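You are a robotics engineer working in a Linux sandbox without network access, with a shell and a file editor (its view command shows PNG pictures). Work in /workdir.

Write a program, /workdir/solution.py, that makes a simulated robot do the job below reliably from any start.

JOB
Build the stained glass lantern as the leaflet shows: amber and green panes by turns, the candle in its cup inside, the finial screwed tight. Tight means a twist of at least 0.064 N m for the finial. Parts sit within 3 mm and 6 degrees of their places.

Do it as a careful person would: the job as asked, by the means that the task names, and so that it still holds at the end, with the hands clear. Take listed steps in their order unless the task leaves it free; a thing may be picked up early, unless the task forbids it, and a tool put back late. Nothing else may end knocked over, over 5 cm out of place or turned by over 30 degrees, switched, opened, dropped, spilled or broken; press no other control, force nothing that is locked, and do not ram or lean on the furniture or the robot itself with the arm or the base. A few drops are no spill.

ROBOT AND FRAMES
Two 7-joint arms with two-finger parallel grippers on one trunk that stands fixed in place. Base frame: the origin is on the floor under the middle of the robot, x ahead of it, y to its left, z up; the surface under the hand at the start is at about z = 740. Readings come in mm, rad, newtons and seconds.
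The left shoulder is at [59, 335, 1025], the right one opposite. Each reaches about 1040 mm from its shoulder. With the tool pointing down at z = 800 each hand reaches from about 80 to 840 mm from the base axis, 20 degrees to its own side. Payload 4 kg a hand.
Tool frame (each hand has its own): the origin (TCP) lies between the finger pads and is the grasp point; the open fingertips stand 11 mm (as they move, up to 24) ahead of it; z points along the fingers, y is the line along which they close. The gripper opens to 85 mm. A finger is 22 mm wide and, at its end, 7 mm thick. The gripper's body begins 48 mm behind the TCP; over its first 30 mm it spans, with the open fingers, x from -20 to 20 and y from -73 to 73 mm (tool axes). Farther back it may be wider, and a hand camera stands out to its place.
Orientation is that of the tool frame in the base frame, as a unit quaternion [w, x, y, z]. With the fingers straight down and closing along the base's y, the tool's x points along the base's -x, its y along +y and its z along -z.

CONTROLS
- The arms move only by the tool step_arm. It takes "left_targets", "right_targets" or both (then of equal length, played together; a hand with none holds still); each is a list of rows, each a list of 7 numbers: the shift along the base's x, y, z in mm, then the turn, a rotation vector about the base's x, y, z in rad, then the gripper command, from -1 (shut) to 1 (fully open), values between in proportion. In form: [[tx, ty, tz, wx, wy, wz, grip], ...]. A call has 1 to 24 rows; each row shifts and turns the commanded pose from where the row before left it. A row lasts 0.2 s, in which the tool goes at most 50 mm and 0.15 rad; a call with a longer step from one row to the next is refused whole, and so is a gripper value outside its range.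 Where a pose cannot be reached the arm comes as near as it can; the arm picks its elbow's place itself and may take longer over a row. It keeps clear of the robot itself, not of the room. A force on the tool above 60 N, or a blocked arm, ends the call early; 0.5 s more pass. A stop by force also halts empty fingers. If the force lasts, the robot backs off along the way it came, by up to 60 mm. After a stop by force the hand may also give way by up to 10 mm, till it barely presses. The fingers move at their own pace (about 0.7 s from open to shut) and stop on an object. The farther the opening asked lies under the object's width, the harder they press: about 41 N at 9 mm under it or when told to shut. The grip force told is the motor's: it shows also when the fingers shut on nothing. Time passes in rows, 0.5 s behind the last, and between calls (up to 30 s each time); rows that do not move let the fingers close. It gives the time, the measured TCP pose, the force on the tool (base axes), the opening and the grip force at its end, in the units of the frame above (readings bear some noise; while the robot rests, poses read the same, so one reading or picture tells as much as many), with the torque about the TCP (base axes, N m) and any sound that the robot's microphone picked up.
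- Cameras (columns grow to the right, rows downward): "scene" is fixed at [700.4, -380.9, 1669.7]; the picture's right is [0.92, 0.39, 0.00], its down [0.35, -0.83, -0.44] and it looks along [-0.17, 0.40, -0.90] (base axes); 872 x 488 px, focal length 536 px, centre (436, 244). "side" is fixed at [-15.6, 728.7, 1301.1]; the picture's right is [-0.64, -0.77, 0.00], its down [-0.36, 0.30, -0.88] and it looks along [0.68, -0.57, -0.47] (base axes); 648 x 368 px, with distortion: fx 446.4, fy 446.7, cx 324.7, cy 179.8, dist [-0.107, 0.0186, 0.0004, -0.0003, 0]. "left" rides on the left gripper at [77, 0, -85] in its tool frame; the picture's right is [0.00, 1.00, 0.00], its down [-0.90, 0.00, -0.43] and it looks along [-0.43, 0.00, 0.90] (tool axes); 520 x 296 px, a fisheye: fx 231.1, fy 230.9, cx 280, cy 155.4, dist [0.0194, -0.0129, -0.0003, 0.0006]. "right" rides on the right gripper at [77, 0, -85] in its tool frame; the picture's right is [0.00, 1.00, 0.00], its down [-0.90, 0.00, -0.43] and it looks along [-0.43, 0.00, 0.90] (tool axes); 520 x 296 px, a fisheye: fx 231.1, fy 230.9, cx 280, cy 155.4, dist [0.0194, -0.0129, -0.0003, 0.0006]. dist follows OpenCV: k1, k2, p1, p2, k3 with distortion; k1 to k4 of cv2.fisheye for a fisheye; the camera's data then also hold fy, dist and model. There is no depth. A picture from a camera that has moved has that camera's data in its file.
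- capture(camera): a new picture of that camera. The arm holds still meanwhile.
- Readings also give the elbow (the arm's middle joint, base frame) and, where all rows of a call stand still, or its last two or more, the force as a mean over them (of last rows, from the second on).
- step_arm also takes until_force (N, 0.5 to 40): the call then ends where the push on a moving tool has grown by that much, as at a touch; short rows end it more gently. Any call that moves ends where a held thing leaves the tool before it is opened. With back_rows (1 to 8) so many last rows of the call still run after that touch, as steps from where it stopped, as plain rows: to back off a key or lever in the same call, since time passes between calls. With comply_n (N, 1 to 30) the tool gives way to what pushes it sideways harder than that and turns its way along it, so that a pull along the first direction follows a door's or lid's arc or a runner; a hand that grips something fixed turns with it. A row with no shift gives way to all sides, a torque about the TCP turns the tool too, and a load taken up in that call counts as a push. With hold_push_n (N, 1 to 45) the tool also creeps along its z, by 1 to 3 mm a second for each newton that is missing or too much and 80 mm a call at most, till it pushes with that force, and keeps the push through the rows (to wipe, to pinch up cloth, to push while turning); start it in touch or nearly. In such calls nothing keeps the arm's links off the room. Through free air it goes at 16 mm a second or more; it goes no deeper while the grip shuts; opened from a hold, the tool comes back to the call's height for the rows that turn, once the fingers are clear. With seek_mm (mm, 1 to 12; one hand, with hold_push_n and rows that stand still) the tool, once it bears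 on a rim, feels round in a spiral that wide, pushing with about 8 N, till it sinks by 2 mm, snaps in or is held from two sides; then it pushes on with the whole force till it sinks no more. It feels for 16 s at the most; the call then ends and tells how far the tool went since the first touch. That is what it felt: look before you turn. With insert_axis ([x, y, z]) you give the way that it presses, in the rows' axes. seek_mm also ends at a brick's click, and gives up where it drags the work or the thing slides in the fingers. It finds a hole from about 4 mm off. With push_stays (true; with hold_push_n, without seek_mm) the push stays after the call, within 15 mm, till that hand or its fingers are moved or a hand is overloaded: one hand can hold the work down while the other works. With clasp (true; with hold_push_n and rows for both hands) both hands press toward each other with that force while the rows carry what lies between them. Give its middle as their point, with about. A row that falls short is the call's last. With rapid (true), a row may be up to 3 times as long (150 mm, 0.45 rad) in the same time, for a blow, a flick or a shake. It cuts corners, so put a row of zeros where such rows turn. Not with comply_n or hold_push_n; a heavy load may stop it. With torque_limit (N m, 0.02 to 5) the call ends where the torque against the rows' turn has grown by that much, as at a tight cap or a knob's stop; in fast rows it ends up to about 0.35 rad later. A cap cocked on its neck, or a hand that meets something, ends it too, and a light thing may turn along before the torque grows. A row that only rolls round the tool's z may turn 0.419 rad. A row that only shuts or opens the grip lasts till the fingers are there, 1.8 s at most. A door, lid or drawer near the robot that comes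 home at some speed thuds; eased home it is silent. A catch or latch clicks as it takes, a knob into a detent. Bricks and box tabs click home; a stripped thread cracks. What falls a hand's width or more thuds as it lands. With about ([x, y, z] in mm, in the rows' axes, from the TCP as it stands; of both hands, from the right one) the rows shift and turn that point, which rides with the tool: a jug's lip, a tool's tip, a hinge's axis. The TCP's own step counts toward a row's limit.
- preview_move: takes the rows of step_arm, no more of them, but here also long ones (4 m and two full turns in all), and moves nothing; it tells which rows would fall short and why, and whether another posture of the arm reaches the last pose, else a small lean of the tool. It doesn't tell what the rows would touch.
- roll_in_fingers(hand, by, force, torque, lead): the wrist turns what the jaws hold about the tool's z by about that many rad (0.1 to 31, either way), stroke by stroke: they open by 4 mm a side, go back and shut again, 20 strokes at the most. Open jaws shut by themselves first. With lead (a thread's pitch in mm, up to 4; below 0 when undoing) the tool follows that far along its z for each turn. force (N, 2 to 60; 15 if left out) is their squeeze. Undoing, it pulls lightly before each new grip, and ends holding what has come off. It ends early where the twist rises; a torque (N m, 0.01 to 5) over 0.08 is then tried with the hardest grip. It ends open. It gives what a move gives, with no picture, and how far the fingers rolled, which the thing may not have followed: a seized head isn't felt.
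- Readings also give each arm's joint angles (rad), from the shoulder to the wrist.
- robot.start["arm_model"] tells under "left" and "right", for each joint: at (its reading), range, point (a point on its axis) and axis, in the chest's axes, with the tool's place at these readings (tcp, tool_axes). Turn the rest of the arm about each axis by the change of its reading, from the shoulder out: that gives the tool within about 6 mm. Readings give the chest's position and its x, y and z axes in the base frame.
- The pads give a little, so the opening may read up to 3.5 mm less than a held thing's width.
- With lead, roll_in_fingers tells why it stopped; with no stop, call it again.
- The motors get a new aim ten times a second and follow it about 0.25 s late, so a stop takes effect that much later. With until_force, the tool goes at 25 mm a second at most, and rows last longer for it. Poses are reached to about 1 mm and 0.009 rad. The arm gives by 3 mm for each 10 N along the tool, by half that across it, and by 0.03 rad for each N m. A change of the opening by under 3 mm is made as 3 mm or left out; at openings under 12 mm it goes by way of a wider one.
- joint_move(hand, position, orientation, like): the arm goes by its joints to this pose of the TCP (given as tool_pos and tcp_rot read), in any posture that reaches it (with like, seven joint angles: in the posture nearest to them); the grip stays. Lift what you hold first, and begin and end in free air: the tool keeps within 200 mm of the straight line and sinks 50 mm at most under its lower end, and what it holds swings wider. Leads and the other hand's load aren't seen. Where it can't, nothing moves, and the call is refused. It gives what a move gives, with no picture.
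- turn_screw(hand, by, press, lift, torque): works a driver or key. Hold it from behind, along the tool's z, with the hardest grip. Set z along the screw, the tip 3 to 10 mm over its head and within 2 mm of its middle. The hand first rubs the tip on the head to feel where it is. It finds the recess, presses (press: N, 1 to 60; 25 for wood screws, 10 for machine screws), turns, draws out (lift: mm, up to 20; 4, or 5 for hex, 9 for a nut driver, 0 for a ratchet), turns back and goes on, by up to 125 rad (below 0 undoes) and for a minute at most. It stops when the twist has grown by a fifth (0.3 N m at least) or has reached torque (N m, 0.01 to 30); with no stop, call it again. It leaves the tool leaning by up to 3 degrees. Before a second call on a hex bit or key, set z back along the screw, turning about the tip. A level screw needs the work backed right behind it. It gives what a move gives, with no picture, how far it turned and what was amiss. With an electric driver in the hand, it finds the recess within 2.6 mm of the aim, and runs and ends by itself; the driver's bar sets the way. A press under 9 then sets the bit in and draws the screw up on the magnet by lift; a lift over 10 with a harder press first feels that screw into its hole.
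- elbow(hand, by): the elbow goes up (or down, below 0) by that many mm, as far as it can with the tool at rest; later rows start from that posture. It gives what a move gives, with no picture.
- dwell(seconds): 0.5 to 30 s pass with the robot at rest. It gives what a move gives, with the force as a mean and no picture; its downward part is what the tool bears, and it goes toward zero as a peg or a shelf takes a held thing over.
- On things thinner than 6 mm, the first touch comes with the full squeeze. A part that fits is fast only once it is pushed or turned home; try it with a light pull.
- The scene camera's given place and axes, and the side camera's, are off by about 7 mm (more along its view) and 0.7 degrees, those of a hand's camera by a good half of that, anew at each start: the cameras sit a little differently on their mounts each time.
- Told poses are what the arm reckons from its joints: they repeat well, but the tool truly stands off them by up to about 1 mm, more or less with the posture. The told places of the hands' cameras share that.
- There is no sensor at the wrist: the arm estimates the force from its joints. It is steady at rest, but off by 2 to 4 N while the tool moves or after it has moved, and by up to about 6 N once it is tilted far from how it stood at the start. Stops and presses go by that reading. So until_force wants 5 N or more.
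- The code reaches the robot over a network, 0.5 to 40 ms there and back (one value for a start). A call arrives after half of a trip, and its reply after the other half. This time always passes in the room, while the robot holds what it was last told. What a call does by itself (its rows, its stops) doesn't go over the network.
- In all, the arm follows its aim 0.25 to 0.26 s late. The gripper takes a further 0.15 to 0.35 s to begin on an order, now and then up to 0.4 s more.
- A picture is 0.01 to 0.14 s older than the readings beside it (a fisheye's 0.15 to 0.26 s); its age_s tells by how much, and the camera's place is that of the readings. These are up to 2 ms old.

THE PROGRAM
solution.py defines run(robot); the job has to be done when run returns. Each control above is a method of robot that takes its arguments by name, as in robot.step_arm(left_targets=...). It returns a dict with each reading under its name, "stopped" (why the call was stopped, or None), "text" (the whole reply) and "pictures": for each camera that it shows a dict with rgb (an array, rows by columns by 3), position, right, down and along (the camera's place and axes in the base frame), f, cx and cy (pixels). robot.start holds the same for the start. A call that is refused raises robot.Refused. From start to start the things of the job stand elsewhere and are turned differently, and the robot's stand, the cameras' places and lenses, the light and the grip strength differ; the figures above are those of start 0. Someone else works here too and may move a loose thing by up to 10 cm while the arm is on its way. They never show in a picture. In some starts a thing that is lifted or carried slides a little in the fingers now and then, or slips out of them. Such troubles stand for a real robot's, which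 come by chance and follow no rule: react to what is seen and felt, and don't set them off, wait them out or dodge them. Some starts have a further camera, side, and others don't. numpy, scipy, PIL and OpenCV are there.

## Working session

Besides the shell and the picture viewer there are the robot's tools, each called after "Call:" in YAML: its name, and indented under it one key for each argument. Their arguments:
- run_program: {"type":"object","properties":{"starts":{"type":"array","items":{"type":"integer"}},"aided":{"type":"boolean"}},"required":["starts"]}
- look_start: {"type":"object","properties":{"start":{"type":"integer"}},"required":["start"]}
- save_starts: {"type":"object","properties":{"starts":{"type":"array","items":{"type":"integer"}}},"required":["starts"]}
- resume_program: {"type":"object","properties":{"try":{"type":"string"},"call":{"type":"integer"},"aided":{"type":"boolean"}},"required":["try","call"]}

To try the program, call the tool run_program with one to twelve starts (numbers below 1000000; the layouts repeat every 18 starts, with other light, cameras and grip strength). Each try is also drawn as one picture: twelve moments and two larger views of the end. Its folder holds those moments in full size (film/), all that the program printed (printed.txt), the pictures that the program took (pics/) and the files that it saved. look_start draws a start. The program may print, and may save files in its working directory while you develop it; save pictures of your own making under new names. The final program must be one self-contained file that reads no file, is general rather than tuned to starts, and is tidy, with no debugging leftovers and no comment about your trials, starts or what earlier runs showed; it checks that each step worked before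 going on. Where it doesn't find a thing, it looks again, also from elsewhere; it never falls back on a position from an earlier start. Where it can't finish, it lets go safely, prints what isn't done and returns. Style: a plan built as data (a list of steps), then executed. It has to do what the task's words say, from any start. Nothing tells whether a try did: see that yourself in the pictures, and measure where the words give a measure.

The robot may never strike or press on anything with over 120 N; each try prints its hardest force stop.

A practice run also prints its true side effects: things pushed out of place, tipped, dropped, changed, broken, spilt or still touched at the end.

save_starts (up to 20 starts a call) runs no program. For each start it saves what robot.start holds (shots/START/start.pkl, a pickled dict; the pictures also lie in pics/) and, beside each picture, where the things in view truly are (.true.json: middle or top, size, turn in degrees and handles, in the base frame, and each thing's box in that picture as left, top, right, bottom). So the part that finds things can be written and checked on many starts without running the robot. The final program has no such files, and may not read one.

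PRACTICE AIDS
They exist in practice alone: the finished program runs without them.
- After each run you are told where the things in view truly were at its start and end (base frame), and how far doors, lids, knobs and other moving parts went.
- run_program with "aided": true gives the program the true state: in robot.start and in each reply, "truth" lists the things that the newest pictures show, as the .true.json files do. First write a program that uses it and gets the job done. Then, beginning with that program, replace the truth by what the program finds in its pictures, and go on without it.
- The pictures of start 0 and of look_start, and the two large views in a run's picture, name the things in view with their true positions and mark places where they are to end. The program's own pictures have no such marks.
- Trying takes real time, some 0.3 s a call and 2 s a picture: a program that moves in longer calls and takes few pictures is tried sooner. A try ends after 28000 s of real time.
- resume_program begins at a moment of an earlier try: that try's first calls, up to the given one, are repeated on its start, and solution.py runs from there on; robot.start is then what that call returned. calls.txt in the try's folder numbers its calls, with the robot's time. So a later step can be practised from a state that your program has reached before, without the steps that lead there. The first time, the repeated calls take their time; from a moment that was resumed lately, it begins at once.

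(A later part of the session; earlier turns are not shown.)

```bash
cd /workdir; wc -l src/*; cat src/10_geometry.py src/15_things.py src/20_arm.py
```

```text
   77 src/10_geometry.py
  195 src/15_things.py
  185 src/20_arm.py
  345 src/30_vision.py
  237 src/40_bench.py
  587 src/50_job.py
 1626 total
"""Builds the stained glass lantern: cup, candle, six panes, roof and finial.

Lengths are in mm and angles in degrees unless a name says otherwise. A pose is a 4 x 4 matrix in
the base frame. Each thing has its origin in the middle of its foot, with z along its axis.
"""
import heapq
import itertools

import cv2
import numpy as np
from numpy.linalg import inv, norm
from scipy import ndimage
from scipy.spatial import ConvexHull
from scipy.spatial.transform import Rotation


class Setback(Exception):
    """A step did not work out; it may be tried again."""


# ------------------------------------------------------------------------------------- geometry

def shift(x=0.0, y=0.0, z=0.0):
    pose = np.eye(4)
    pose[:3, 3] = x, y, z
    return pose


def twist(six):
    """The pose that shifts by six[:3] and turns by the rotation vector six[3:] (rad)."""
    pose = shift(*six[:3])
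    pose[:3, :3] = cv2.Rodrigues(np.array(six[3:], float))[0]
    return pose


def turn_x(angle):
    return twist([0, 0, 0, np.radians(angle), 0, 0])


def turn_y(angle):
    return twist([0, 0, 0, 0, np.radians(angle), 0])


def turn_z(angle):
    return twist([0, 0, 0, 0, 0, np.radians(angle)])


def place(pose):
    return pose[:3, 3]


def apply(pose, points):
    return np.asarray(points, float) @ pose[:3, :3].T + pose[:3, 3]


def rotation_vector(pose):
    return Rotation.from_matrix(pose[:3, :3]).as_rotvec()


def bearing(vector):
    return np.degrees(np.arctan2(vector[1], vector[0]))


def wrap(angle, period=360.0):
    return (angle + period / 2) % period - period / 2


def at_height(pose, z):
    return shift(z=z - pose[2, 3]) @ pose


DOWN = turn_y(180)


def pointing_down(x, y, z, yaw):
    """A tool pose with the fingers down; the camera then stands out towards yaw + 180."""
    return shift(x, y, z) @ turn_z(yaw) @ DOWN


# --------------------------------------------------------------------------------------- things

TABLE_Z = 740.0

# The colour of each material as the logarithms of brightness, red/green and blue/green, all relative
# to the table near by: their means, spreads and correlations. "dark" is the frame and the roof,
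# "pale" the candle's top and the panes' diamonds, "other" the fingers and the panes' rims.
PALETTE = {
    "table": ((0.0, 0.0, 0.0), (0.08, 0.011, 0.023), (0.0, 0.1, 0.1)),
    "dark": ((-1.18, 0.19, -0.29), (0.4, 0.042, 0.093), (-0.4, 0.6, -0.7)),
    "brass": ((-0.55, 0.31, -0.87), (0.38, 0.094, 0.28), (-0.65, 0.55, -0.85)),
    "wood": ((-0.25, 0.22, -0.35), (0.29, 0.026, 0.05), (-0.3, 0.5, -0.5)),
    "amber": ((-0.66, 0.4, -0.79), (0.33, 0.07, 0.34), (-0.2, 0.3, -0.8)),
    "green": ((-0.83, -0.32, -0.45), (0.3, 0.22, 0.15), (0.1, 0.6, 0.3)),
    "pale": ((0.08, 0.06, -0.12), (0.33, 0.042, 0.087), (-0.7, 0.75, -0.85)),
    "wax": ((-0.11, 0.04, -0.11), (0.28, 0.015, 0.05), (-0.1, 0.6, -0.3)),
    "other": ((-1.1, 0.01, -0.05), (0.5, 0.029, 0.06), (0.1, 0.3, -0.2)),
}
MATERIALS = list(PALETTE)
TABLE, OTHER = MATERIALS.index("table"), MATERIALS.index("other")


class Solid:
    """A convex body of one material."""

    def __init__(self, material, points):
        hull = ConvexHull(points)
        self.material = MATERIALS.index(material)
        self.points = hull.points[hull.vertices]
        self.planes = np.unique(hull.equations.round(5), axis=0)
        self.middle = self.points.mean(0)
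        self.size = norm(self.points - self.middle, axis=1).max()

    def distance(self, origin, rays):
        """How far each ray goes until it meets the solid; infinite where it misses."""
        result = np.full(len(rays), np.inf)
        offset = self.middle - origin
        close = offset @ offset - (rays @ offset) ** 2 < self.size ** 2
        if close.any():
            slope = rays[close] @ self.planes[:, :3].T + 1e-12
            cut = -(self.planes[:, :3] @ origin + self.planes[:, 3]) / slope
            enter, leave = np.where(slope < 0, cut, 0).max(1), np.where(slope > 0, cut, np.inf).min(1)
            result[close] = np.where(enter < leave, enter, np.inf)
        return result


def rings(corners, *profile):
    """The corners of regular polygons, each given as (radius, z)."""
    angles = np.linspace(0, 2 * np.pi, corners, endpoint=False)
    return np.array([[r * np.cos(a), r * np.sin(a), z] for r, z in profile for a in angles])


def box(xs, ys, zs):
    return np.array(list(itertools.product(xs, ys, zs)), float)


def span(half):
    return -half, half


def frame_solids():
    wing = apply(turn_z(30), box((51, 61), (-24.4,), (14, 114.5)))
    post = np.vstack([wing, wing * [1, -1, 1], box((70.5,), (0,), (14, 114.5))])
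    return [Solid("dark", rings(6, (82, 0), (83, 7), (72, 16))),
            Solid("brass", rings(24, (27, 37), (27, 40))),
            *(Solid("dark", apply(turn_z(angle), post)) for angle in range(0, 360, 60))]


def pane_solids(colour):
    glass = box(span(0.02), span(27.6), (0.9, 99.3))
    diamond = np.vstack([box(span(0.02), span(16), (50.9,)), box(span(0.02), (0,), (22.2, 79.6))])
    return [Solid("other", box(span(1.9), span(27.5), (1, 100))),
            *(Solid(colour, glass + [x, 0, 0]) for x in span(2)),
            *(Solid("pale", diamond + [x, 0, 0]) for x in span(2.1))]


def hand_solids(width):
    tip, half = fingertip(width), width / 2
    pad = np.vstack([box(span(9.7), (half - 0.5, half + 6.5), (tip - 1.2, tip - 38)),
                     box(span(5), (half + 15,), (tip - 9.5, tip - 38))])
    links = np.vstack([box(span(19), (half - 2, half + 26), (tip - 38,)),
                       box(span(20), (5, half + 40), (-55,))])
    return [Solid("other", part * [1, side, 1]) for part in (pad, links) for side in (1, -1)]


SHAPES = {
    "frame": frame_solids(),
    "cup": [Solid("brass", rings(24, (22.4, 0), (22.2, 23.8)))],
    "candle": [Solid("wax", rings(24, (18.6, 0), (18.6, 41.5))),
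               Solid("pale", rings(24, (18.62, 41.4), (18.62, 41.6))),
               Solid("other", rings(6, (0.9, 41.6), (0.9, 49)))],
    "amber": pane_solids("amber"),
    "green": pane_solids("green"),
    "rack": [Solid("wood", box(span(70), span(36), (0, 27.5)))],
    "roof": [Solid("dark", rings(6, (78.5, 0), (82.2, 10.5), (18.5, 44.5))),
             Solid("brass", rings(24, (16.1, 44), (16.1, 63))),
             Solid("brass", rings(8, (3, 63), (3, 76)))],
    "finial": [Solid("brass", rings(16, (11.8, 0), (11.8, 14))),
               Solid("brass", rings(8, (6, 14), (6, 20))),
               Solid("brass", rings(16, (6, 19), (12.3, 25.5), (11.2, 32.5), (1.5, 46)))],
}
PANES = ("amber", "green")
UPRIGHT = np.eye(4)
SLOTS = [shift(x, 0, 8) for x in (-48, 0, 48)]      # the seats of the panes in a rack
IN_SLOT = [     # how a pane may stand in its seat: leaning on a side, or askew with a corner out
    *(turn_y(lean) for lean in span(2)),
    *(shift(y=-22 * side) @ turn_x(21 * side) @ shift(y=28 * side) for side in span(1)),
]
LYING = {       # a thing on its side, with its middle over the origin and its foot towards x
    kind: shift(z=height) @ turn_y(-90) @ shift(z=-length / 2)
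    for kind, height, length in (("cup", 22.4, 24), ("candle", 18.6, 49), ("finial", 12.1, 46),
                                 ("amber", 2, 100), ("green", 2, 100))
}
ON_EDGE = shift(z=28) @ turn_x(90) @ shift(z=-50)       # a pane on its long edge
RAMP = shift(z=28) @ turn_y(-63) @ shift(2, 0, -61.6)     # a pane that leans on a rack's edge
RAMPS = [turn_z(yaw + flip) @ shift(x, y) @ RAMP
         for yaw, x, y in ((0, 70, 0), (90, 36, -38), (90, 36, 0), (90, 36, 38)) for flip in (0, 180)]
SYMMETRY = {"frame": 60, "roof": 60, "rack": 180}


def rests(kind):
    """The ways in which a thing may rest on the table."""
    return [UPRIGHT] if kind in SYMMETRY else [UPRIGHT, LYING[kind]] + [ON_EDGE] * (kind in PANES)


def rests_all_round(kind):
    """The poses in which a thing may rest on the table, around the origin."""
    if kind in SYMMETRY or kind in PANES:
        return [turn_z(angle) @ rest for rest in rests(kind) for angle in range(0, SYMMETRY.get(kind, 180), 10)]
    return [UPRIGHT] + [turn_z(angle) @ LYING[kind] for angle in range(0, 360, 15)]


def same_pane(pose):
    """The four poses in which a pane fills the same space."""
    return [pose @ end @ face for end in (UPRIGHT, shift(z=100) @ turn_x(180)) for face in (UPRIGHT, turn_z(180))]


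class Thing:
    """A thing rides on its carrier, which is another thing, an arm or None for the table."""

    def __init__(self, kind, seat=None, carrier=None, solids=None):
        self.kind, self.seat, self.carrier = kind, seat, carrier
        self.solids = solids or SHAPES[kind]
        self.corners = np.vstack([solid.points for solid in self.solids])
        self.materials = list({solid.material for solid in self.solids})
        self.doubt = 0.0        # by how much better than usual a picture must confirm it
        self.awkward = False    # whether the fingers failed to get at it where it is

    @property
    def pose(self):
        return self.seat if self.carrier is None else self.carrier.pose @ self.seat

    @pose.setter
    def pose(self, pose):
        self.seat = pose if self.carrier is None else inv(self.carrier.pose) @ pose

    def hand_over(self, carrier):
        pose, self.carrier = self.pose, carrier
        self.pose = pose

    def rides_on(self, other):
        return self.carrier is other or isinstance(self.carrier, Thing) and self.carrier.rides_on(other)

    @property
    def middle(self):
        return apply(self.pose, [0, 0, self.corners[:, 2].max() / 2])

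    @property
    def rest(self):
        """The way of resting that is nearest to how it stands, or to how it hangs under a hand that points down.
        A leaning pane counts as upright if its top is high enough to be gripped."""
        if self.kind in PANES and self.carrier is None and self.pose[2, 2] > 0.36:
            return UPRIGHT
        up = -self.seat[2, :3] if isinstance(self.carrier, Arm) else self.pose[2, :3]
        return max(rests(self.kind), key=lambda rest: rest[2, :3] @ up)

    @property
    def name(self):
        return self.kind + " pane" * (self.kind in PANES)


def cast(origin, rays, things):
    """The solid that each ray meets first (or None), its material and its distance."""
    solids = np.full(len(rays), None)
    materials, least = np.full(len(rays), TABLE), np.full(len(rays), np.inf)
    for thing in things:
        pose = thing.pose
        start, directions = (origin - place(pose)) @ pose[:3, :3], rays @ pose[:3, :3]
        for solid in thing.solids:
            distance = solid.distance(start, directions)
            nearer = distance < least
            solids[nearer], materials[nearer], least[nearer] = solid, solid.material, distance[nearer]
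    return solids, materials, least


# ----------------------------------------------------------------------------------------- arms

ROW_SHIFT = 40.0        # per row in free air
ROW_TURN = 0.14         # rad per row
MAX_ROWS = 24
TOUCH = 6.0             # N
WALL_SIDE = -430.0      # the y beyond which an arm may meet a wall
USUAL_POSTURE = [0.0, 0.5, 0.0, 1.4, 0.0, 1.3, 0.0]     # rad
PARKED = {"left": pointing_down(420, 500, TABLE_Z + 270, 90), "right": pointing_down(430, -360, TABLE_Z + 270, -90)}


def fingertip(width):
    """How far the fingertips stand ahead of the TCP at this opening."""
    return np.sqrt(57.2 ** 2 - (width / 2 - 6.1) ** 2) - 33.0


def hand_points(width):
    """Points on the outside of the hand, in the tool frame."""
    tip, half = fingertip(width), width / 2
    fingers = [box((-11, 0, 11), span(y), (z,)) for y, z in
               ((half, tip), (half + 7, tip), (half + 13, tip - 12), (half + 20, tip - 38))]
    body = box(span(20), np.linspace(-half - 31, half + 31, 7), (-48,))
    camera = box((-60, 60, 80, 100), (-22, 0, 22), (-65, -105))
    wrist = rings(8, *((48, z) for z in range(-100, -311, -35)))
    return np.vstack([*fingers, body, camera, wrist])


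class Arm:
    """One arm with its gripper. Each move starts from the measured pose."""

    def __init__(self, robot, side):
        self.robot, self.side = robot, side
        self.sign = 1 if side == "left" else -1
        self.other_hand = place(PARKED["right" if side == "left" else "left"])      # while this one works
        model = robot.start["arm_model"][side]
        shoulder, elbow, wrist = np.array(model["point"])[[1, 3, 5]]
        self.shoulder = shoulder @ np.array(robot.start["chest axes"]) + robot.start["chest position"]
        self.length = norm(elbow - shoulder) + norm(wrist - elbow)
        self.hand_length = norm(model["tcp"] - wrist)
        self.roll_sense = np.sign(np.dot(model["axis"][6], model["tool_axes"][2]))
        self.read(robot.start)
        self.grip = min(self.width / 42.5 - 1, 1.0)
        self.mount = np.eye(4)      # correction of the told camera pose
        self.whites = []            # the table's tint in each picture of its camera
        self.held = None            # the thing in its fingers

    def read(self, reply):
        w, x, y, z = reply[self.side + "_tcp_rot"]
        self.pose = shift(*reply[self.side + "_tool_pos"])
        self.pose[:3, :3] = Rotation.from_quat([x, y, z, w]).as_matrix()
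        self.width = reply[self.side + "_grip_width"]
        self.elbow = reply[self.side + "_elbow"] - self.shoulder
        self.joints = reply[self.side + "_joint angles"]
        return reply

    def call(self, control, **arguments):
        return self.read(getattr(self.robot, control)(hand=self.side, **arguments))

    def wrist(self, pose):
        """The wrist's middle, seen from the shoulder."""
        return apply(pose, [0, 0, -self.hand_length]) - self.shoulder

    def distance(self, points):
        """How far the points are from the shoulder, seen from above."""
        return norm(points[..., :2] - self.shoulder[:2], axis=-1)

    def leeway(self, points):
        """How far the points lie inside the area in which the hand works well."""
        return np.minimum(650 - self.distance(points), norm((points - self.other_hand)[..., :2], axis=-1) - 260)

    def within_reach(self, pose):
        """The pose, drawn level towards the shoulder as far as the arm's length demands."""
        wrist = self.wrist(pose)
        most = np.sqrt((self.length - 8) ** 2 - wrist[2] ** 2)
        return shift(*wrist[:2] * min(most / norm(wrist[:2]) - 1, 0)) @ pose

    def waypoints(self, goals, step=ROW_SHIFT, turn=ROW_TURN):
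        """Poses along straight lines from here through the goals, and the last joint's offset (rad) from
        the middle of its range at each goal. The hand spins the way that keeps this offset least."""
        poses, offsets, room = [self.pose], [], -self.roll_sense * self.joints[6]
        for start, goal in zip([self.pose, *goals], goals):
            change = goal @ inv(start)
            spin = np.arctan2(change[1, 0] - change[0, 1], change[0, 0] + change[1, 1])
            swing = np.radians(wrap(bearing(self.wrist(goal)) - bearing(self.wrist(start))))
            offset = wrap(room + spin - swing, 2 * np.pi)
            spin, room = offset - room + swing, offset
            lean = rotation_vector(inv(start) @ turn_z(-np.degrees(spin)) @ goal)
            way = place(goal) - place(start)
            count = int(max(norm(way) / step, np.hypot(spin, norm(lean)) / turn)) + 1
            for part in np.arange(1, count + 1) / count:
                poses.append(turn_z(np.degrees(spin * part)) @ start @ twist([0, 0, 0, *lean * part]))
                poses[-1][:3, 3] = place(start) + way * part
            offsets.append(abs(offset))
        return poses, offsets

    def rows(self, goals, step=ROW_SHIFT, turn=ROW_TURN):
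        poses = self.waypoints(goals, step, turn)[0]
        return [np.r_[place(b) - place(a), rotation_vector(b @ inv(a)), self.grip].tolist()
                for a, b in zip(poses, poses[1:])]

    def strain(self, *goals):
        """How far (rad) the last joint would get from the middle of its range at these poses."""
        return max(self.waypoints(goals, step=2000, turn=1.2)[1])

    def is_clear(self, pose):
        return norm((apply(pose, hand_points(85)) - self.other_hand)[:, :2], axis=1).min() > 150

    def can_pass(self, goals):
        if any(norm(self.wrist(goal)) > self.length - 4 or not self.is_clear(goal) for goal in goals):
            return False
        if self.strain(*goals) > 2.85:
            return False
        rows = self.rows(goals, step=2000, turn=1.2)
        return "every row is in reach" in self.robot.preview_move(**{self.side + "_targets": rows})["text"]

    def play(self, rows, **options):
        """Plays the rows; returns why they were stopped, or None."""
        for first in range(0, len(rows), MAX_ROWS):
            targets = {self.side + "_targets": rows[first:first + MAX_ROWS]}
            stopped = self.read(self.robot.step_arm(**targets, **options))["stopped"]
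            if stopped and "left the tool" in stopped:
                raise Setback(f"something slipped out of the {self.side} hand")
            if stopped:
                return stopped
        return None

    def move(self, *goals, step=ROW_SHIFT):
        """Moves through free air, and backs off from what it meets. Towards the wall's side it goes
        in short legs, with an eye on the elbow."""
        rows, stopped = self.rows(goals, step), None
        leg = 5 if goals[-1][1, 3] < -150 else MAX_ROWS
        while rows and not stopped:
            start = place(self.pose)
            stopped, rows = self.play(rows[:leg]), rows[leg:]
            if stopped:
                back = start - place(self.pose)
                self.play(self.rows([shift(*back * 40 / max(norm(back), 40)) @ self.pose], step=15))
            elif rows and self.shoulder[1] + self.elbow[1] < WALL_SIDE + 30:
                self.tuck_elbow()
        miss = inv(self.pose) @ goals[-1]
        if stopped or norm(place(miss)) > 12 or norm(rotation_vector(miss)) > 0.06:
            raise Setback(f"the {self.side} hand did not get to its goal ({stopped or 'out of reach'})")

    def settle(self, goal):
        """Moves, and makes up for what the joints' friction left over."""
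        self.move(goal)
        for _ in range(2):
            if norm(place(goal) - place(self.pose)) > 0.6:
                self.move(goal)
        if norm(place(goal) - place(self.pose)) > 3:
            raise Setback(f"the {self.side} hand does not settle at its goal")

    def feel(self, way, step=4.0, force=TOUCH):
        """Shifts the hand slowly by way; returns whether it was stopped by a touch."""
        count, goal = int(norm(way) / step) + 1, place(self.pose) + way
        row = [float(part / count) for part in way] + [0.0, 0.0, 0.0, self.grip]
        if self.play([row] * count, until_force=force):
            return True
        if norm(goal - place(self.pose)) > 12:
            raise Setback(f"the {self.side} hand did not get to its goal")
        return False

    def tuck_elbow(self):
        """Raises the elbow if it has strayed outwards, where there may be a wall."""
        wrist = self.wrist(self.pose)
        normal = np.cross(wrist, self.elbow)
        if self.sign * normal[2] / norm(normal) > 0.22 * norm(wrist[:2]) / norm(wrist):
            self.call("elbow", by=200)

    def is_twisted(self):
        """Whether the shoulder or the wrist stands turned over, so that a joint would soon meet its end."""
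        return max(abs(self.joints[0]), abs(self.joints[4])) > 1.6

    def untwist(self):
        x, y, z, w = Rotation.from_matrix(self.pose[:3, :3]).as_quat().tolist()
        self.call("joint_move", position=place(self.pose).tolist(), orientation=[w, x, y, z], like=USUAL_POSTURE)

    def rest(self):
        self.play([[0.0] * 6 + [self.grip]])

    def jaws(self, width):
        self.grip = float(np.clip(width / 42.5 - 1, -1, 1))
        self.rest()
```

```bash
cd /workdir; cat src/50_job.py
```

```text
# ------------------------------------------------------------------------------------------ job

GRIP = {        # the width that the fingers hold, and the height of the TCP over the upright thing's foot
    "cup": (44.0, 30.0), "candle": (37.5, 45.5), "amber": (56.0, 102.0), "green": (56.0, 102.0),
    "roof": (32.0, 68.0), "finial": (24.5, 29.0), "frame": (14.5, 114.0),
}
APPROACH = 45.0         # from this far above a grip the hand feels its way
LOW_CARRY = 52.0        # the height over the table at which a flat pane is carried
POST_HEIGHT = 115.0
SCREWED_HOME = 64.0     # the height of the finial's foot on the roof
THREAD = 6.0            # by how much it is higher before it is turned
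PITCH = 1.0
TIGHT = 0.15            # N m


def girth(thing):
    return GRIP[thing.kind][0]


def opening(thing):
    return girth(thing) + (16 if thing.kind in PANES else 21)


def grips(thing, leans=(0,)):
    """The ways to take a thing from above: a cost and the tool's pose in the thing's frame."""
    width, height = GRIP[thing.kind]
    if thing.kind == "frame":
        ways = [(0, turn_z(30 + face) @ pointing_down(53.8, side, height, yaw))
                for face in range(0, 360, 60) for side in span(30) for yaw in span(90)]
    elif thing.rest is UPRIGHT and thing.kind in PANES:
        upper_side = 4 * thing.pose[2, 0] * (thing.carrier is None)
        ways = [(0, pointing_down(upper_side, 0, height, yaw)) for yaw in (0, 180)]
    elif thing.rest is UPRIGHT:
        ways = [(0, pointing_down(0, 0, height, yaw)) for yaw in range(0, 360, 15)]
    elif thing.kind in PANES:
        ways = [(cost + abs(along - 50) / 5, turn_y(90) @ pointing_down(-along, 0, fingertip(width) - depth, yaw))
                for along in (50, 30, 70) for cost, depth in ((0, 2.5), (6, 0)) for yaw in (0, 180)]
    else:
        along, depth = 0.43 * thing.corners[:, 2].max(), min(thing.rest[2, 3] - 1.7, 14)
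        ways = [(0, turn_y(90) @ pointing_down(-along, 0, fingertip(width) - depth, yaw)) for yaw in (0, 180)]
    return [(cost + abs(lean) / 2, leaning(pose, lean)) for cost, pose in ways for lean in leans
            if is_steep(thing.pose @ leaning(pose, lean))]


def leaning(tool, angle):
    """The tool's pose, leant about the line between the pads."""
    return tool @ shift(z=12) @ turn_y(angle) @ shift(z=-12)


def is_steep(tool):
    """Whether the hand points well downwards, and its camera is not underneath."""
    return tool[2, 2] < -0.65 and tool[2, 0] > -0.55


def slant_grip(thing):
    """The grip from 45 degrees that clears the table both while the thing lies and when it stands."""
    over_axis = 10 - LYING[thing.kind][2, 3]
    tips = turn_y(90) @ pointing_down(-9.5, 0, over_axis, 180) @ turn_y(45)
    return tips @ shift(z=-fingertip(GRIP[thing.kind][0]))


def stood_up(pose):
    """Where a thing that lies in this pose comes to stand when it is tipped onto its foot."""
    return shift(*apply(pose, [0, 0, 23])[:2], TABLE_Z) @ turn_z(bearing(-pose[:3, 2]))


def pane_seat(face):
    return turn_z(30 + 60 * face) @ shift(56, 0, 14)


class Hands(Bench):
    """Takes things, carries them, and puts them down or into their seats."""

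    def __init__(self, robot):
        super().__init__(robot)
        self.origin = self.goal = None      # the carrier and the seat that the held thing left, and is bound for

    def holder(self):
        return next((arm for arm in self.arms if arm.held), None)

    def room(self, thing, tools):
        """The least gap between the open hand in these poses and the other things."""
        points = np.vstack([apply(tool, hand_points(opening(thing))) for tool in tools])
        return gap(points, [other for other in self.things if other is not thing]).min()

    def choose_grip(self, thing, arms, ways):
        """The arm and the grip that are in reach and leave the hand the most room."""
        options = []
        for (rank, arm), (cost, grip) in itertools.product(enumerate(arms), ways):
            tool = thing.pose @ grip
            halfway = shift(*(place(self.over(arm, tool)) - place(tool)) * [0.4, 0.4, 0.5]) @ tool
            room = self.room(thing, [tool, halfway])
            _, rightmost, lowest = apply(tool, hand_points(girth(thing))).min(0)
            cost += 6 * rank - min(room, 20) + 3 * tool[0, 0] + arm.strain(tool) + max(WALL_SIDE - rightmost, 0) / 4
            if room > 1 and lowest > TABLE_Z - 1.5:
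                options.append((cost, len(options), arm, grip))
        for _, _, arm, grip in sorted(options):
            tool = thing.pose @ grip
            self.make_way(arm)
            if arm.can_pass([self.over(arm, tool), shift(z=APPROACH) @ tool, tool]):
                return arm, grip
        thing.awkward = True
        raise Setback(f"no hand can get at the {thing.name}")

    def grasp(self, thing, arms, ways):
        """Shuts a hand on the thing, which is looked at afresh on the way. Returns that arm."""
        arm, grip = self.choose_grip(thing, arms, ways)
        self.travel(arm, thing.pose @ grip)
        arm.jaws(opening(thing))
        self.locate(thing, self.look(arm))
        if (thing.pose @ grip)[2, 3] + APPROACH < arm.pose[2, 3] - 20:
            arm.move(shift(z=APPROACH) @ thing.pose @ grip, step=20)
            self.locate(thing, self.look(arm))
        tool, thing.awkward = thing.pose @ grip, True
        arm.settle(shift(z=APPROACH) @ tool)
        if arm.feel(place(tool) - place(arm.pose), force=8) and arm.pose[2, 3] > tool[2, 3] + 4:
            raise Setback(f"the fingers met something at the {thing.name}")
        arm.jaws(girth(thing) - 12)
        if abs(arm.width - girth(thing)) > 3.5:
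            arm.jaws(opening(thing))
            thing.doubt += 0.1
            raise Setback(f"the fingers missed the {thing.name}")
        off_centre = (inv(arm.pose) @ thing.pose @ grip)[1, 3]
        thing.pose = shift(*-off_centre * arm.pose[:3, 1]) @ thing.pose
        self.refit(thing, [self.look(arm)])
        self.origin, self.goal = (thing.carrier, thing.seat), None
        thing.hand_over(arm)
        arm.held, thing.awkward = thing, False
        return arm

    def take(self, thing, arms, leans=(0,)):
        arm = self.grasp(thing, arms, grips(thing, leans))
        arm.move(shift(z=32) @ arm.pose, step=10)
        if arm.pose[2, 2] > -0.93:
            arm.move(self.over(arm, pointing_down(*place(arm.pose), bearing(arm.pose[:3, 1]) - 90)))
        self.rise(arm)
        return arm

    def has_lost(self, arm):
        return arm.width < girth(arm.held) - 6

    def look_at_load(self, arm):
        """Takes a picture and corrects the held thing's pose, for it may have slid."""
        view, thing = self.look(arm), arm.held
        if self.has_lost(arm):
            raise Setback(f"the {thing.name} slipped out")
        refine(thing, [shift(z=-slide) @ thing.pose for slide in (0, 7, 14, 21)], in_hand, [view], self.things, 0.3)
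        return view

    def let_go(self, arm, carrier=None, spare=12):
        """Opens the fingers and draws them back. The thing then rides on the carrier."""
        thing, arm.held = arm.held, None
        thing.hand_over(carrier)
        if carrier is None:
            thing.pose = at_rest(thing)
        arm.jaws(girth(thing) + spare)
        arm.move(arm.pose @ shift(z=-30), step=12)

    def lower(self, arm, height):
        """Lowers the hand until it touches, which should be at this height. Returns how far above it stopped."""
        if not arm.feel([0, 0, height + 3 - arm.pose[2, 3]]):
            arm.feel([0, 0, -9], step=1, force=5)
        return arm.pose[2, 3] - height

    def set_down(self, arm, pose):
        """Brings the held thing to a pose on the table."""
        thing = arm.held
        self.goal = None, pose
        self.look_at_load(arm)
        tool = pose @ inv(thing.seat)
        arm.move(shift(z=min(30, arm.pose[2, 3] - tool[2, 3])) @ tool, step=20)
        if abs(self.lower(arm, tool[2, 3])) > 15:
            raise Setback(f"something is under the {thing.name}")
        arm.feel([0, 0, 1])
        self.let_go(arm, spare=20)

    def spots(self, thing, arms):
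        """Free places on the table that the arms reach well, the roomiest first."""
        grid = box(range(370, 600, 20), range(-300, 480, 20), (TABLE_Z,))
        reached = np.all([(arm.distance(grid) > 380) & (arm.leeway(grid) > 0) for arm in arms], axis=0)
        room = gap(grid, self.besides(thing)) - norm(thing.corners[:, :2], axis=1).max()
        order = np.argsort(norm(grid - thing.middle, axis=1) / 50 - np.minimum(room, 90))
        return [grid[k] for k in order if reached[k] and room[k] > 25]

    def carry_to(self, arm, poses):
        """Puts the held thing down in the first of these poses that the hand reaches with room to spare."""
        thing = arm.held
        self.make_way(arm)
        for pose in poses:
            tool = pose @ inv(thing.seat)
            if self.room(thing, [tool]) > 8 and arm.can_pass([self.over(arm, tool), tool]):
                self.travel(arm, tool)
                return self.set_down(arm, pose)
        raise Setback(f"there is no free place for the {thing.name}")

    def put_aside(self, arm, arms):
        """Stands a hanging pane in the nearest rack, and puts anything else on the table where the arms reach it."""
        thing = arm.held
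        if thing.kind in PANES and thing.rest is UPRIGHT:
            rack = min(self.all("rack"), key=lambda rack: arm.distance(rack.middle))
            taken = [place(pane.seat) for pane in self.all(*PANES) if pane.carrier is rack]
            free = [slot for slot in SLOTS if all(norm(place(slot) - other) > 20 for other in taken)]
            return self.insert(arm, rack, [(0, slot @ turn_z(flip)) for slot in free for flip in (0, 180)])
        spots = self.spots(thing, arms)[:12]
        self.carry_to(arm, (shift(*spot) @ turn_z(yaw) @ thing.rest for spot in spots for yaw in range(0, 360, 45)))

    def insert(self, arm, base, seats, deepest=0.0):
        """Lowers the held thing into one of its seats on base and lets go. seats: a cost and a pose in the
        base's frame. The TCP stops at the height deepest, from where the thing is to slide home by itself."""
        thing = arm.held

        def tool(seat):
            pose = base.pose @ seat @ inv(thing.seat)
            return at_height(pose, max(pose[2, 3], deepest))

        self.make_way(arm)
        for _, seat in sorted(seats, key=lambda entry: entry[0] + arm.strain(tool(entry[1]))):
            hover = self.over(arm, tool(seat))
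            if arm.can_pass([hover, at_height(tool(seat), hover[2, 3] - 10), tool(seat)]):
                break
        else:
            raise Setback(f"the {arm.side} hand does not reach the {thing.name}'s seat")
        self.goal = base, seat
        if thing.kind == "roof":        # it hides the frame, which is therefore looked at from the side
            towards_shoulder = np.sign(hover[:3, 1] @ (arm.shoulder - place(hover)))
            self.travel(arm, hover @ shift(y=190 * towards_shoulder))
            self.locate(base, self.look_at_load(arm))
        self.travel(arm, tool(seat))
        for miss in ((0, 0), (0, 0), (1.3, 0), (-1.3, 0), (0, 1.3), (0, -1.3)):
            view = self.look_at_load(arm)
            if thing.kind != "roof":
                self.locate(base, view)
            aim = tool(seat) @ shift(*miss)
            above = self.over(arm, aim)[2, 3] - 10
            arm.settle(at_height(aim, above))
            if aim[2, 3] < deepest + 1:
                arm.feel([0, 0, deepest - arm.pose[2, 3]])
                short = arm.pose[2, 3] - deepest
            else:
                short = self.lower(arm, aim[2, 3])
            if short < 3.5:
                arm.feel([0, 0, 1])
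                self.let_go(arm, base, spare=8 if thing.kind in PANES else 12)
                thing.seat = seat
                return
            arm.move(at_height(arm.pose, above), step=10)
        raise Setback(f"the {thing.name} does not go into its seat")

    def confirm(self, thing):
        """Checks that a thing sits in its seat, from other sides too if need be; else finds where it is."""
        for view in self.views_of(thing.middle, 180):
            proud = self.stands_proud(thing, [view])
            if proud is not None and proud < 4:
                return
            if proud is not None and thing.kind in PANES:
                self.press_home(thing, view.arm)
        self.track_down(thing, [(thing.carrier, thing.seat)])
        raise Setback(f"the {thing.name} is not seen down in its seat")

    def press_home(self, pane, arm):
        tool = pointing_down(*apply(pane.pose, [0, 0, 100 + fingertip(0)]), bearing(arm.pose[:3, 1]) - 90)
        self.travel(arm, shift(z=APPROACH) @ tool)
        arm.jaws(0)
        arm.feel([0, 0, tool[2, 3] - arm.pose[2, 3]], force=8)
        self.rise(arm)
        arm.jaws(70)

    def recover(self):
        """Gets the hands clear after a Setback, and finds what may have slipped out of them."""
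        for arm in self.arms:
            arm.rest()
            thing = arm.held
            if thing and thing.kind == "frame":
                self.let_go(arm, spare=21)
                self.find(thing)
            elif thing and self.has_lost(arm):
                self.let_go(arm)
                self.track_down(thing, [home for home in (self.goal, self.origin) if home])
            self.rise(arm)

    def put_down(self):
        arm = self.holder()
        if arm:
            self.put_aside(arm, [arm])

    def clear_hands(self):
        for arm in self.arms:
            self.park(arm)


class Job(Hands):
    """The steps of the plan. Each may be begun again after a Setback, in whatever state that left."""

    def __init__(self, robot):
        super().__init__(robot)
        self.screwed = 0.0      # rad by which the finial has been turned onto its stud

    def fetch_frame(self, arms=None, radius=605):
        """Slides the frame round the other things till it is within this radius of the arms' shoulders."""
        arms, frame = arms or self.arms, self.the("frame")
        for _ in range(4):
            if max(arm.distance(frame.middle) for arm in arms) < radius + 10:
                return
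            ahead = self.free_path(frame, arms, radius)[-1] - frame.middle[:2]
            ahead = np.append(ahead / norm(ahead), 0) @ frame.pose[:3, :3]
            ways = [(-place(grip) @ ahead / 15, grip) for _, grip in grips(frame)]
            arm = self.grasp(frame, self.by_distance(frame.middle), ways)
            for point in self.free_path(frame, arms, radius):
                if arm.feel([*(point - frame.middle[:2]), 0], step=5, force=15):
                    raise Setback("the frame is stuck")
            self.let_go(arm, spare=21)
            self.rise(arm)
            if not self.refit(frame, [self.look(arm)]):
                self.find(frame)
        raise Setback("the frame does not come along")

    def free_path(self, frame, arms, radius):
        """The points of the frame's shortest way into the radius that keeps off the other things."""
        xs, ys = np.arange(390, 800, 5.0), np.arange(-250, 300, 5.0)
        grid = box(xs, ys, (TABLE_Z,))
        arrived = np.max([arm.distance(grid) for arm in arms], axis=0) < radius
        room = gap(grid, self.besides(frame)) - 83
        start = norm(grid - frame.middle, axis=1).argmin()
        open_nodes, parents = [(0.0, start, start)], {}
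        while open_nodes:
            cost, node, parent = heapq.heappop(open_nodes)
            if node in parents:
                continue
            parents[node] = parent
            if arrived[node] and room[node] > 12:
                path = [node]
                while path[-1] != start:
                    path.append(parents[path[-1]])
                return grid[path[::4][::-1], :2]
            for dx, dy in itertools.product((-1, 0, 1), repeat=2):
                i, j = node // len(ys) + dx, node % len(ys) + dy
                if 0 <= i < len(xs) and 0 <= j < len(ys) and room[i * len(ys) + j] > min(room[start] - 1, 3):
                    squeeze = max(20 - room[i * len(ys) + j], 0) / 4
                    heapq.heappush(open_nodes, (cost + np.hypot(dx, dy) * (1 + squeeze), i * len(ys) + j, node))
        raise Setback("there is no free way for the frame")

    def can_tip(self, thing, pose):
        """Whether the left hand has the room and the reach to stand up a thing that lies in this pose."""
        arm = self.left
        lying, standing = pose @ slant_grip(thing), stood_up(pose) @ slant_grip(thing)
        across = abs(wrap(bearing(pose[:3, 2]) - bearing(place(pose) - arm.shoulder), 180)) > 60
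        above = shift(z=APPROACH + 10)
        return (across and pose[0, 3] < 620 and self.room(thing, [lying, standing]) > 12
                and arm.can_pass([self.over(arm, lying), above @ lying, lying, above @ lying,
                                  above @ standing, standing, standing @ shift(z=-50)]))

    def lay_for_tipping(self, thing):
        """Lays a thing where and how the left hand can tip it, or else where that hand can take it on."""
        arm = self.holder() or (self.left if self.left.leeway(thing.middle) > -20 else self.right)
        spots = self.spots(thing, [arm, self.left])
        poses = [shift(*spot) @ turn_z(bearing(spot - self.left.shoulder) + side) @ LYING[thing.kind]
                 for side in (90, -90) for spot in spots]
        good = (pose for pose in poses if all(self.can_tip(thing, shift(x) @ pose) for x in span(10)))
        poses = list(itertools.islice(good, 3)) + poses * (arm is self.right)
        self.carry_to(self.holder() or self.take(thing, [arm], leans=(0, -15, 15)), poses)

    def stand_up(self, thing):
        """Stands a lying thing on its foot, by taking it at a slant and leaning the hand over the other way."""
        arm = self.holder()
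        if not arm or arm.pose[2, 2] < -0.85:
            if thing.rest is UPRIGHT:
                return
            for _ in range(3):
                if not self.holder():
                    self.make_way(self.left)
                    if self.can_tip(thing, thing.pose):
                        break
                self.lay_for_tipping(thing)
            arm = self.grasp(thing, [self.left], [(0, slant_grip(thing))])
        pose = stood_up(self.origin[1])
        arm.move(at_height(arm.pose, (pose @ inv(thing.seat))[2, 3] + APPROACH + 10), step=10)
        arm.move(shift(z=APPROACH + 10) @ pose @ inv(thing.seat))
        self.set_down(arm, pose)
        self.locate(thing, self.look(arm))

    def way_out(self, pane):
        """The level shift that gives a fallen pane the most room, and tips it over if it is on its edge."""
        rim = apply(pane.pose, box((0,), (-28, 0, 28), range(0, 101, 25)))
        ways = rings(24, *((length, 0) for length in range(0, 151, 10))).reshape(-1, 24, 3)
        room = gap((ways[..., None, :] + rim).reshape(-1, 3), self.besides(pane)).reshape(-1, 24, len(rim)).min(2)
        leeway = np.max([arm.leeway(pane.middle + ways) for arm in self.arms], axis=0)
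        free = np.logical_and.accumulate((room > min(room[0, 0] - 2, 3)) & (leeway > min(leeway[0, 0] - 1, -40)))
        worth = (np.minimum(room, 60) + np.minimum(leeway, 0) / 4 - norm(ways, axis=2) / 10
                 + np.minimum(np.abs(ways @ pane.pose[:3, 0]), 50) * (pane.rest is ON_EDGE))
        return ways[free][worth[free].argmax()]

    def draw_out(self, pane):
        """Presses the shut fingers on a fallen pane and draws it into the open, where it lies flat."""
        way, others = self.way_out(pane), self.besides(pane)
        arm = self.by_distance(pane.middle + way / 2)[0]
        spots = box((2,), (28,) if pane.rest is ON_EDGE else (-14, 0, 14), range(14, 87, 18))
        tools = [pointing_down(*spot + [0, 0, fingertip(0)], yaw)
                 for spot in apply(pane.pose, spots) for yaw in range(0, 360, 45)]

        def cost(tool):
            room = min(gap(apply(shift(*way * part) @ tool, hand_points(0)), others).min() for part in (0, 0.5, 1))
            return tool[2, 3] - 2 * min(room, 10) - place(tool) @ way / 1000 + arm.strain(tool)

        self.make_way(arm)
        for tool in sorted(tools, key=cost):
            if arm.can_pass([self.over(arm, tool), tool, shift(*way) @ tool]):
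                break
        else:
            raise Setback(f"no hand can get at the {pane.name}")
        self.travel(arm, tool)
        arm.jaws(0)
        arm.settle(shift(z=APPROACH) @ tool)
        self.lower(arm, tool[2, 3])
        arm.play(arm.rows([shift(*way) @ arm.pose], step=6), hold_push_n=8)
        self.rise(arm)
        arm.jaws(85)
        pane.pose, pane.awkward = shift(*way) @ at_rest(pane), False
        self.find(pane)

    def way_to_ramp(self, arm):
        """A low way for the flat pane in the hand to a rack's edge, from where its top can then be gripped.
        Returns the poses of the tool; the pane leans there at the last."""
        pane, others, options = arm.held, self.besides(arm), []
        load = np.vstack([hand_points(opening(pane)), apply(pane.seat, box((0,), span(28), range(0, 101, 25)))])
        for ramp in (rack.pose @ ramp for rack in self.all("rack") for ramp in RAMPS):
            top = ramp @ grips(Thing(pane.kind, ramp), leans=(-24,))[0][1]
            for tool in (pose @ inv(pane.seat) for pose in same_pane(ramp)):
                way = [at_height(pose, TABLE_Z + LOW_CARRY + fingertip(girth(pane))) for pose in (arm.pose, tool)]
                if tool[2, 2] < 0 and self.room(pane, [tool, top]) > 1:
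                    room = min(gap(apply(pose, load), others).min() for pose in arm.waypoints(way, step=20)[0][1:])
                    rightmost = min(apply(pose, hand_points(0))[:, 1].min() for pose in (tool, top))
                    cost = (norm(place(tool) - place(arm.pose)) / 20 + 2 * arm.strain(tool)
                            - 3 * min(room, 5) + max(WALL_SIDE - rightmost, 0) / 4)
                    options += [(cost, len(options), [*way, tool], top)] * bool(room > 0)
        for _, _, way, top in sorted(options):
            if arm.can_pass([*way, self.over(arm, way[-1]), self.over(arm, top), top]):
                return way
        self.let_go(arm)
        pane.awkward = True
        raise Setback(f"the {pane.name} cannot be brought to a rack")

    def prop_up(self, pane):
        """Leans a fallen pane on a rack. The hold on a flat pane is slight, so it is kept near the table."""
        if pane.carrier is None and (pane.awkward or pane.rest is not UPRIGHT and pane.middle[2] > TABLE_Z + 5):
            self.draw_out(pane)
        if pane.rest is UPRIGHT:
            return
        arm = self.holder() or self.grasp(pane, self.by_distance(pane.middle), grips(pane, (0, -15, 15)))
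        *way, tool = self.way_to_ramp(arm)
        arm.move(*way, step=25)
        self.lower(arm, tool[2, 3])
        ramp = max(same_pane(tool @ pane.seat), key=lambda pose: pose[2, :3].sum())
        self.let_go(arm, spare=20)
        pane.pose = ramp
        self.find(pane)

    def pick(self, thing, reach, leans=(0,)):
        """Gets a thing upright into a hand that has the frame within reach, too. Returns that arm."""
        frame = self.the("frame")
        if thing.kind in PANES:
            self.prop_up(thing)
        else:
            self.stand_up(thing)
        if self.holder():
            return self.holder()
        nearest, other = self.by_distance(thing.middle)
        arms = [arm for arm in (nearest, other) if arm.distance(frame.middle) < reach + 10
                and (arm is nearest or arm.distance(thing.middle) < 690)]
        if not arms:
            self.fetch_frame([nearest], reach)
        return self.take(thing, arms or [nearest], leans)

    def fit_round(self, kind, height):
        """Lowers the cup or the candle into the frame, with the fingers between the posts."""
        thing, frame = self.the(kind), self.the("frame")
        if thing.carrier is not frame:
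            arm = self.pick(thing, reach=675)
            own = bearing((DOWN @ thing.seat)[:3, 0])
            self.insert(arm, frame, [(0, shift(z=height) @ turn_z(yaw + own)) for yaw in range(0, 360, 60)])
        self.confirm(thing)

    def fit_pane(self, colour, face):
        """Slides a pane down the grooves of a face, as far as the fingers get before the posts."""
        frame, seat = self.the("frame"), pane_seat(face)
        panes = [pane for pane in self.all(colour)
                 if pane.carrier is not frame or norm(place(pane.seat) - place(seat)) < 10]
        pane = min(panes, key=lambda pane: (        # one that lies flat comes last, when its rack is empty
            pane.carrier is not frame, pane.carrier not in self.arms, pane.rest is not UPRIGHT,
            pane.carrier is not None, min(arm.distance(pane.middle) for arm in self.arms)))
        if pane.carrier is not frame:
            arm = self.pick(pane, reach=615, leans=(0, -12, 12) if pane.carrier else (0, -12, 12, -24, -33))
            seats = [seat, seat @ turn_z(180)]
            costs = [10 * ((seat @ inv(pane.seat))[:2, 0] @ seat[:2, 3] > 0) for seat in seats]     # camera outside
            lowest = 11 * abs(pane.seat[0, 2]) + fingertip(arm.width)
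            self.insert(arm, frame, list(zip(costs, seats)), deepest=TABLE_Z + POST_HEIGHT + lowest + 1.5)
        self.confirm(pane)

    def fit_roof(self):
        roof, frame = self.the("roof"), self.the("frame")
        if roof.carrier is not frame:
            arm = self.pick(roof, reach=650, leans=(0, -12, 12))
            self.insert(arm, frame, [(0, shift(z=107) @ turn_z(yaw)) for yaw in range(0, 360, 60)])
        self.confirm(roof)

    def twist_tight(self, arm):
        """Turns the finial between the open fingers; returns whether it no longer gives to the twist."""
        for _ in range(8):
            reply = arm.call("roll_in_fingers", by=20, force=15, torque=TIGHT, lead=PITCH)
            self.screwed += reply["fingers rolled"]
            if reply["fingers rolled"] < 0.2:
                return "torque" in (reply["stopped"] or "")
        return False

    def screw_finial(self):
        """Sets the finial on the stud and turns it till it is down and tight. If it jams sooner, undoes it."""
        finial, roof = self.the("finial"), self.the("roof")
        if finial.carrier is not roof:
            arm, self.screwed = self.pick(finial, reach=650), 0.0
            self.insert(arm, roof, [(0, shift(z=SCREWED_HOME + THREAD) @ turn_z(yaw)) for yaw in range(0, 360, 30)])
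        self.confirm(finial)
        arm, grip = self.choose_grip(finial, self.by_distance(finial.middle), grips(finial))
        self.travel(arm, finial.pose @ grip)
        arm.jaws(opening(finial))
        self.locate(roof, self.look(arm))
        arm.settle(shift(z=30) @ finial.pose @ grip)
        if arm.feel([0, 0, -30], force=8):
            raise Setback("the fingers met something at the finial")
        tight = self.twist_tight(arm)
        if tight and self.screwed < 0.6 * 2 * np.pi * THREAD / PITCH:
            arm.call("roll_in_fingers", by=-self.screwed - 3, force=40, lead=-PITCH)
            tight, self.screwed = False, 0.0
        arm.jaws(opening(finial))
        arm.move(shift(z=50) @ arm.pose, step=12)
        if not tight:
            raise Setback("the finial is not down and tight")
        finial.seat = at_height(finial.seat, SCREWED_HOME)
        self.confirm(finial)


# ----------------------------------------------------------------------------------------- plan

PLAN = [
    ("find the parts", Job.survey, ()),
    ("set the cup into the frame", Job.fit_round, ("cup", 34.0)),
    ("set the candle into the cup", Job.fit_round, ("candle", 37.0)),
    ("bring the frame within reach of both hands", Job.fetch_frame, ()),
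    *((f"slide {colour} pane {number} into the frame", Job.fit_pane, (colour, face))
      for colour, faces in (("amber", (0, 2, 4)), ("green", (1, 3, 5))) for number, face in enumerate(faces, 1)),
    ("put the roof on", Job.fit_roof, ()),
    ("screw the finial tight", Job.screw_finial, ()),
    ("take the hands away", Job.clear_hands, ()),
]
TRIES = 9


def attempt(job, action, *arguments):
    """Runs an action; returns whether it went through."""
    try:
        action(job, *arguments)
        return True
    except (Setback, job.robot.Refused) as setback:
        print("Setback:", setback)
        return False


def carry_out(job, action, arguments):
    """Tries a step again after each setback; after every third, from a fresh grip."""
    for job.setbacks in range(TRIES):
        if attempt(job, action, *arguments):
            return True
        attempt(job, Job.recover)
        if job.setbacks % 3 == 2 and not attempt(job, Job.put_down):
            attempt(job, Job.recover)
    return False


def run(robot):
    job = Job(robot)
    for number, (_, action, arguments) in enumerate(PLAN):
        if not carry_out(job, action, arguments):
            attempt(job, Job.put_down)
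            attempt(job, Job.clear_hands)
            print("Not done:", "; ".join(title for title, _, _ in PLAN[number:]))
            return
    print("The lantern is built.")
```

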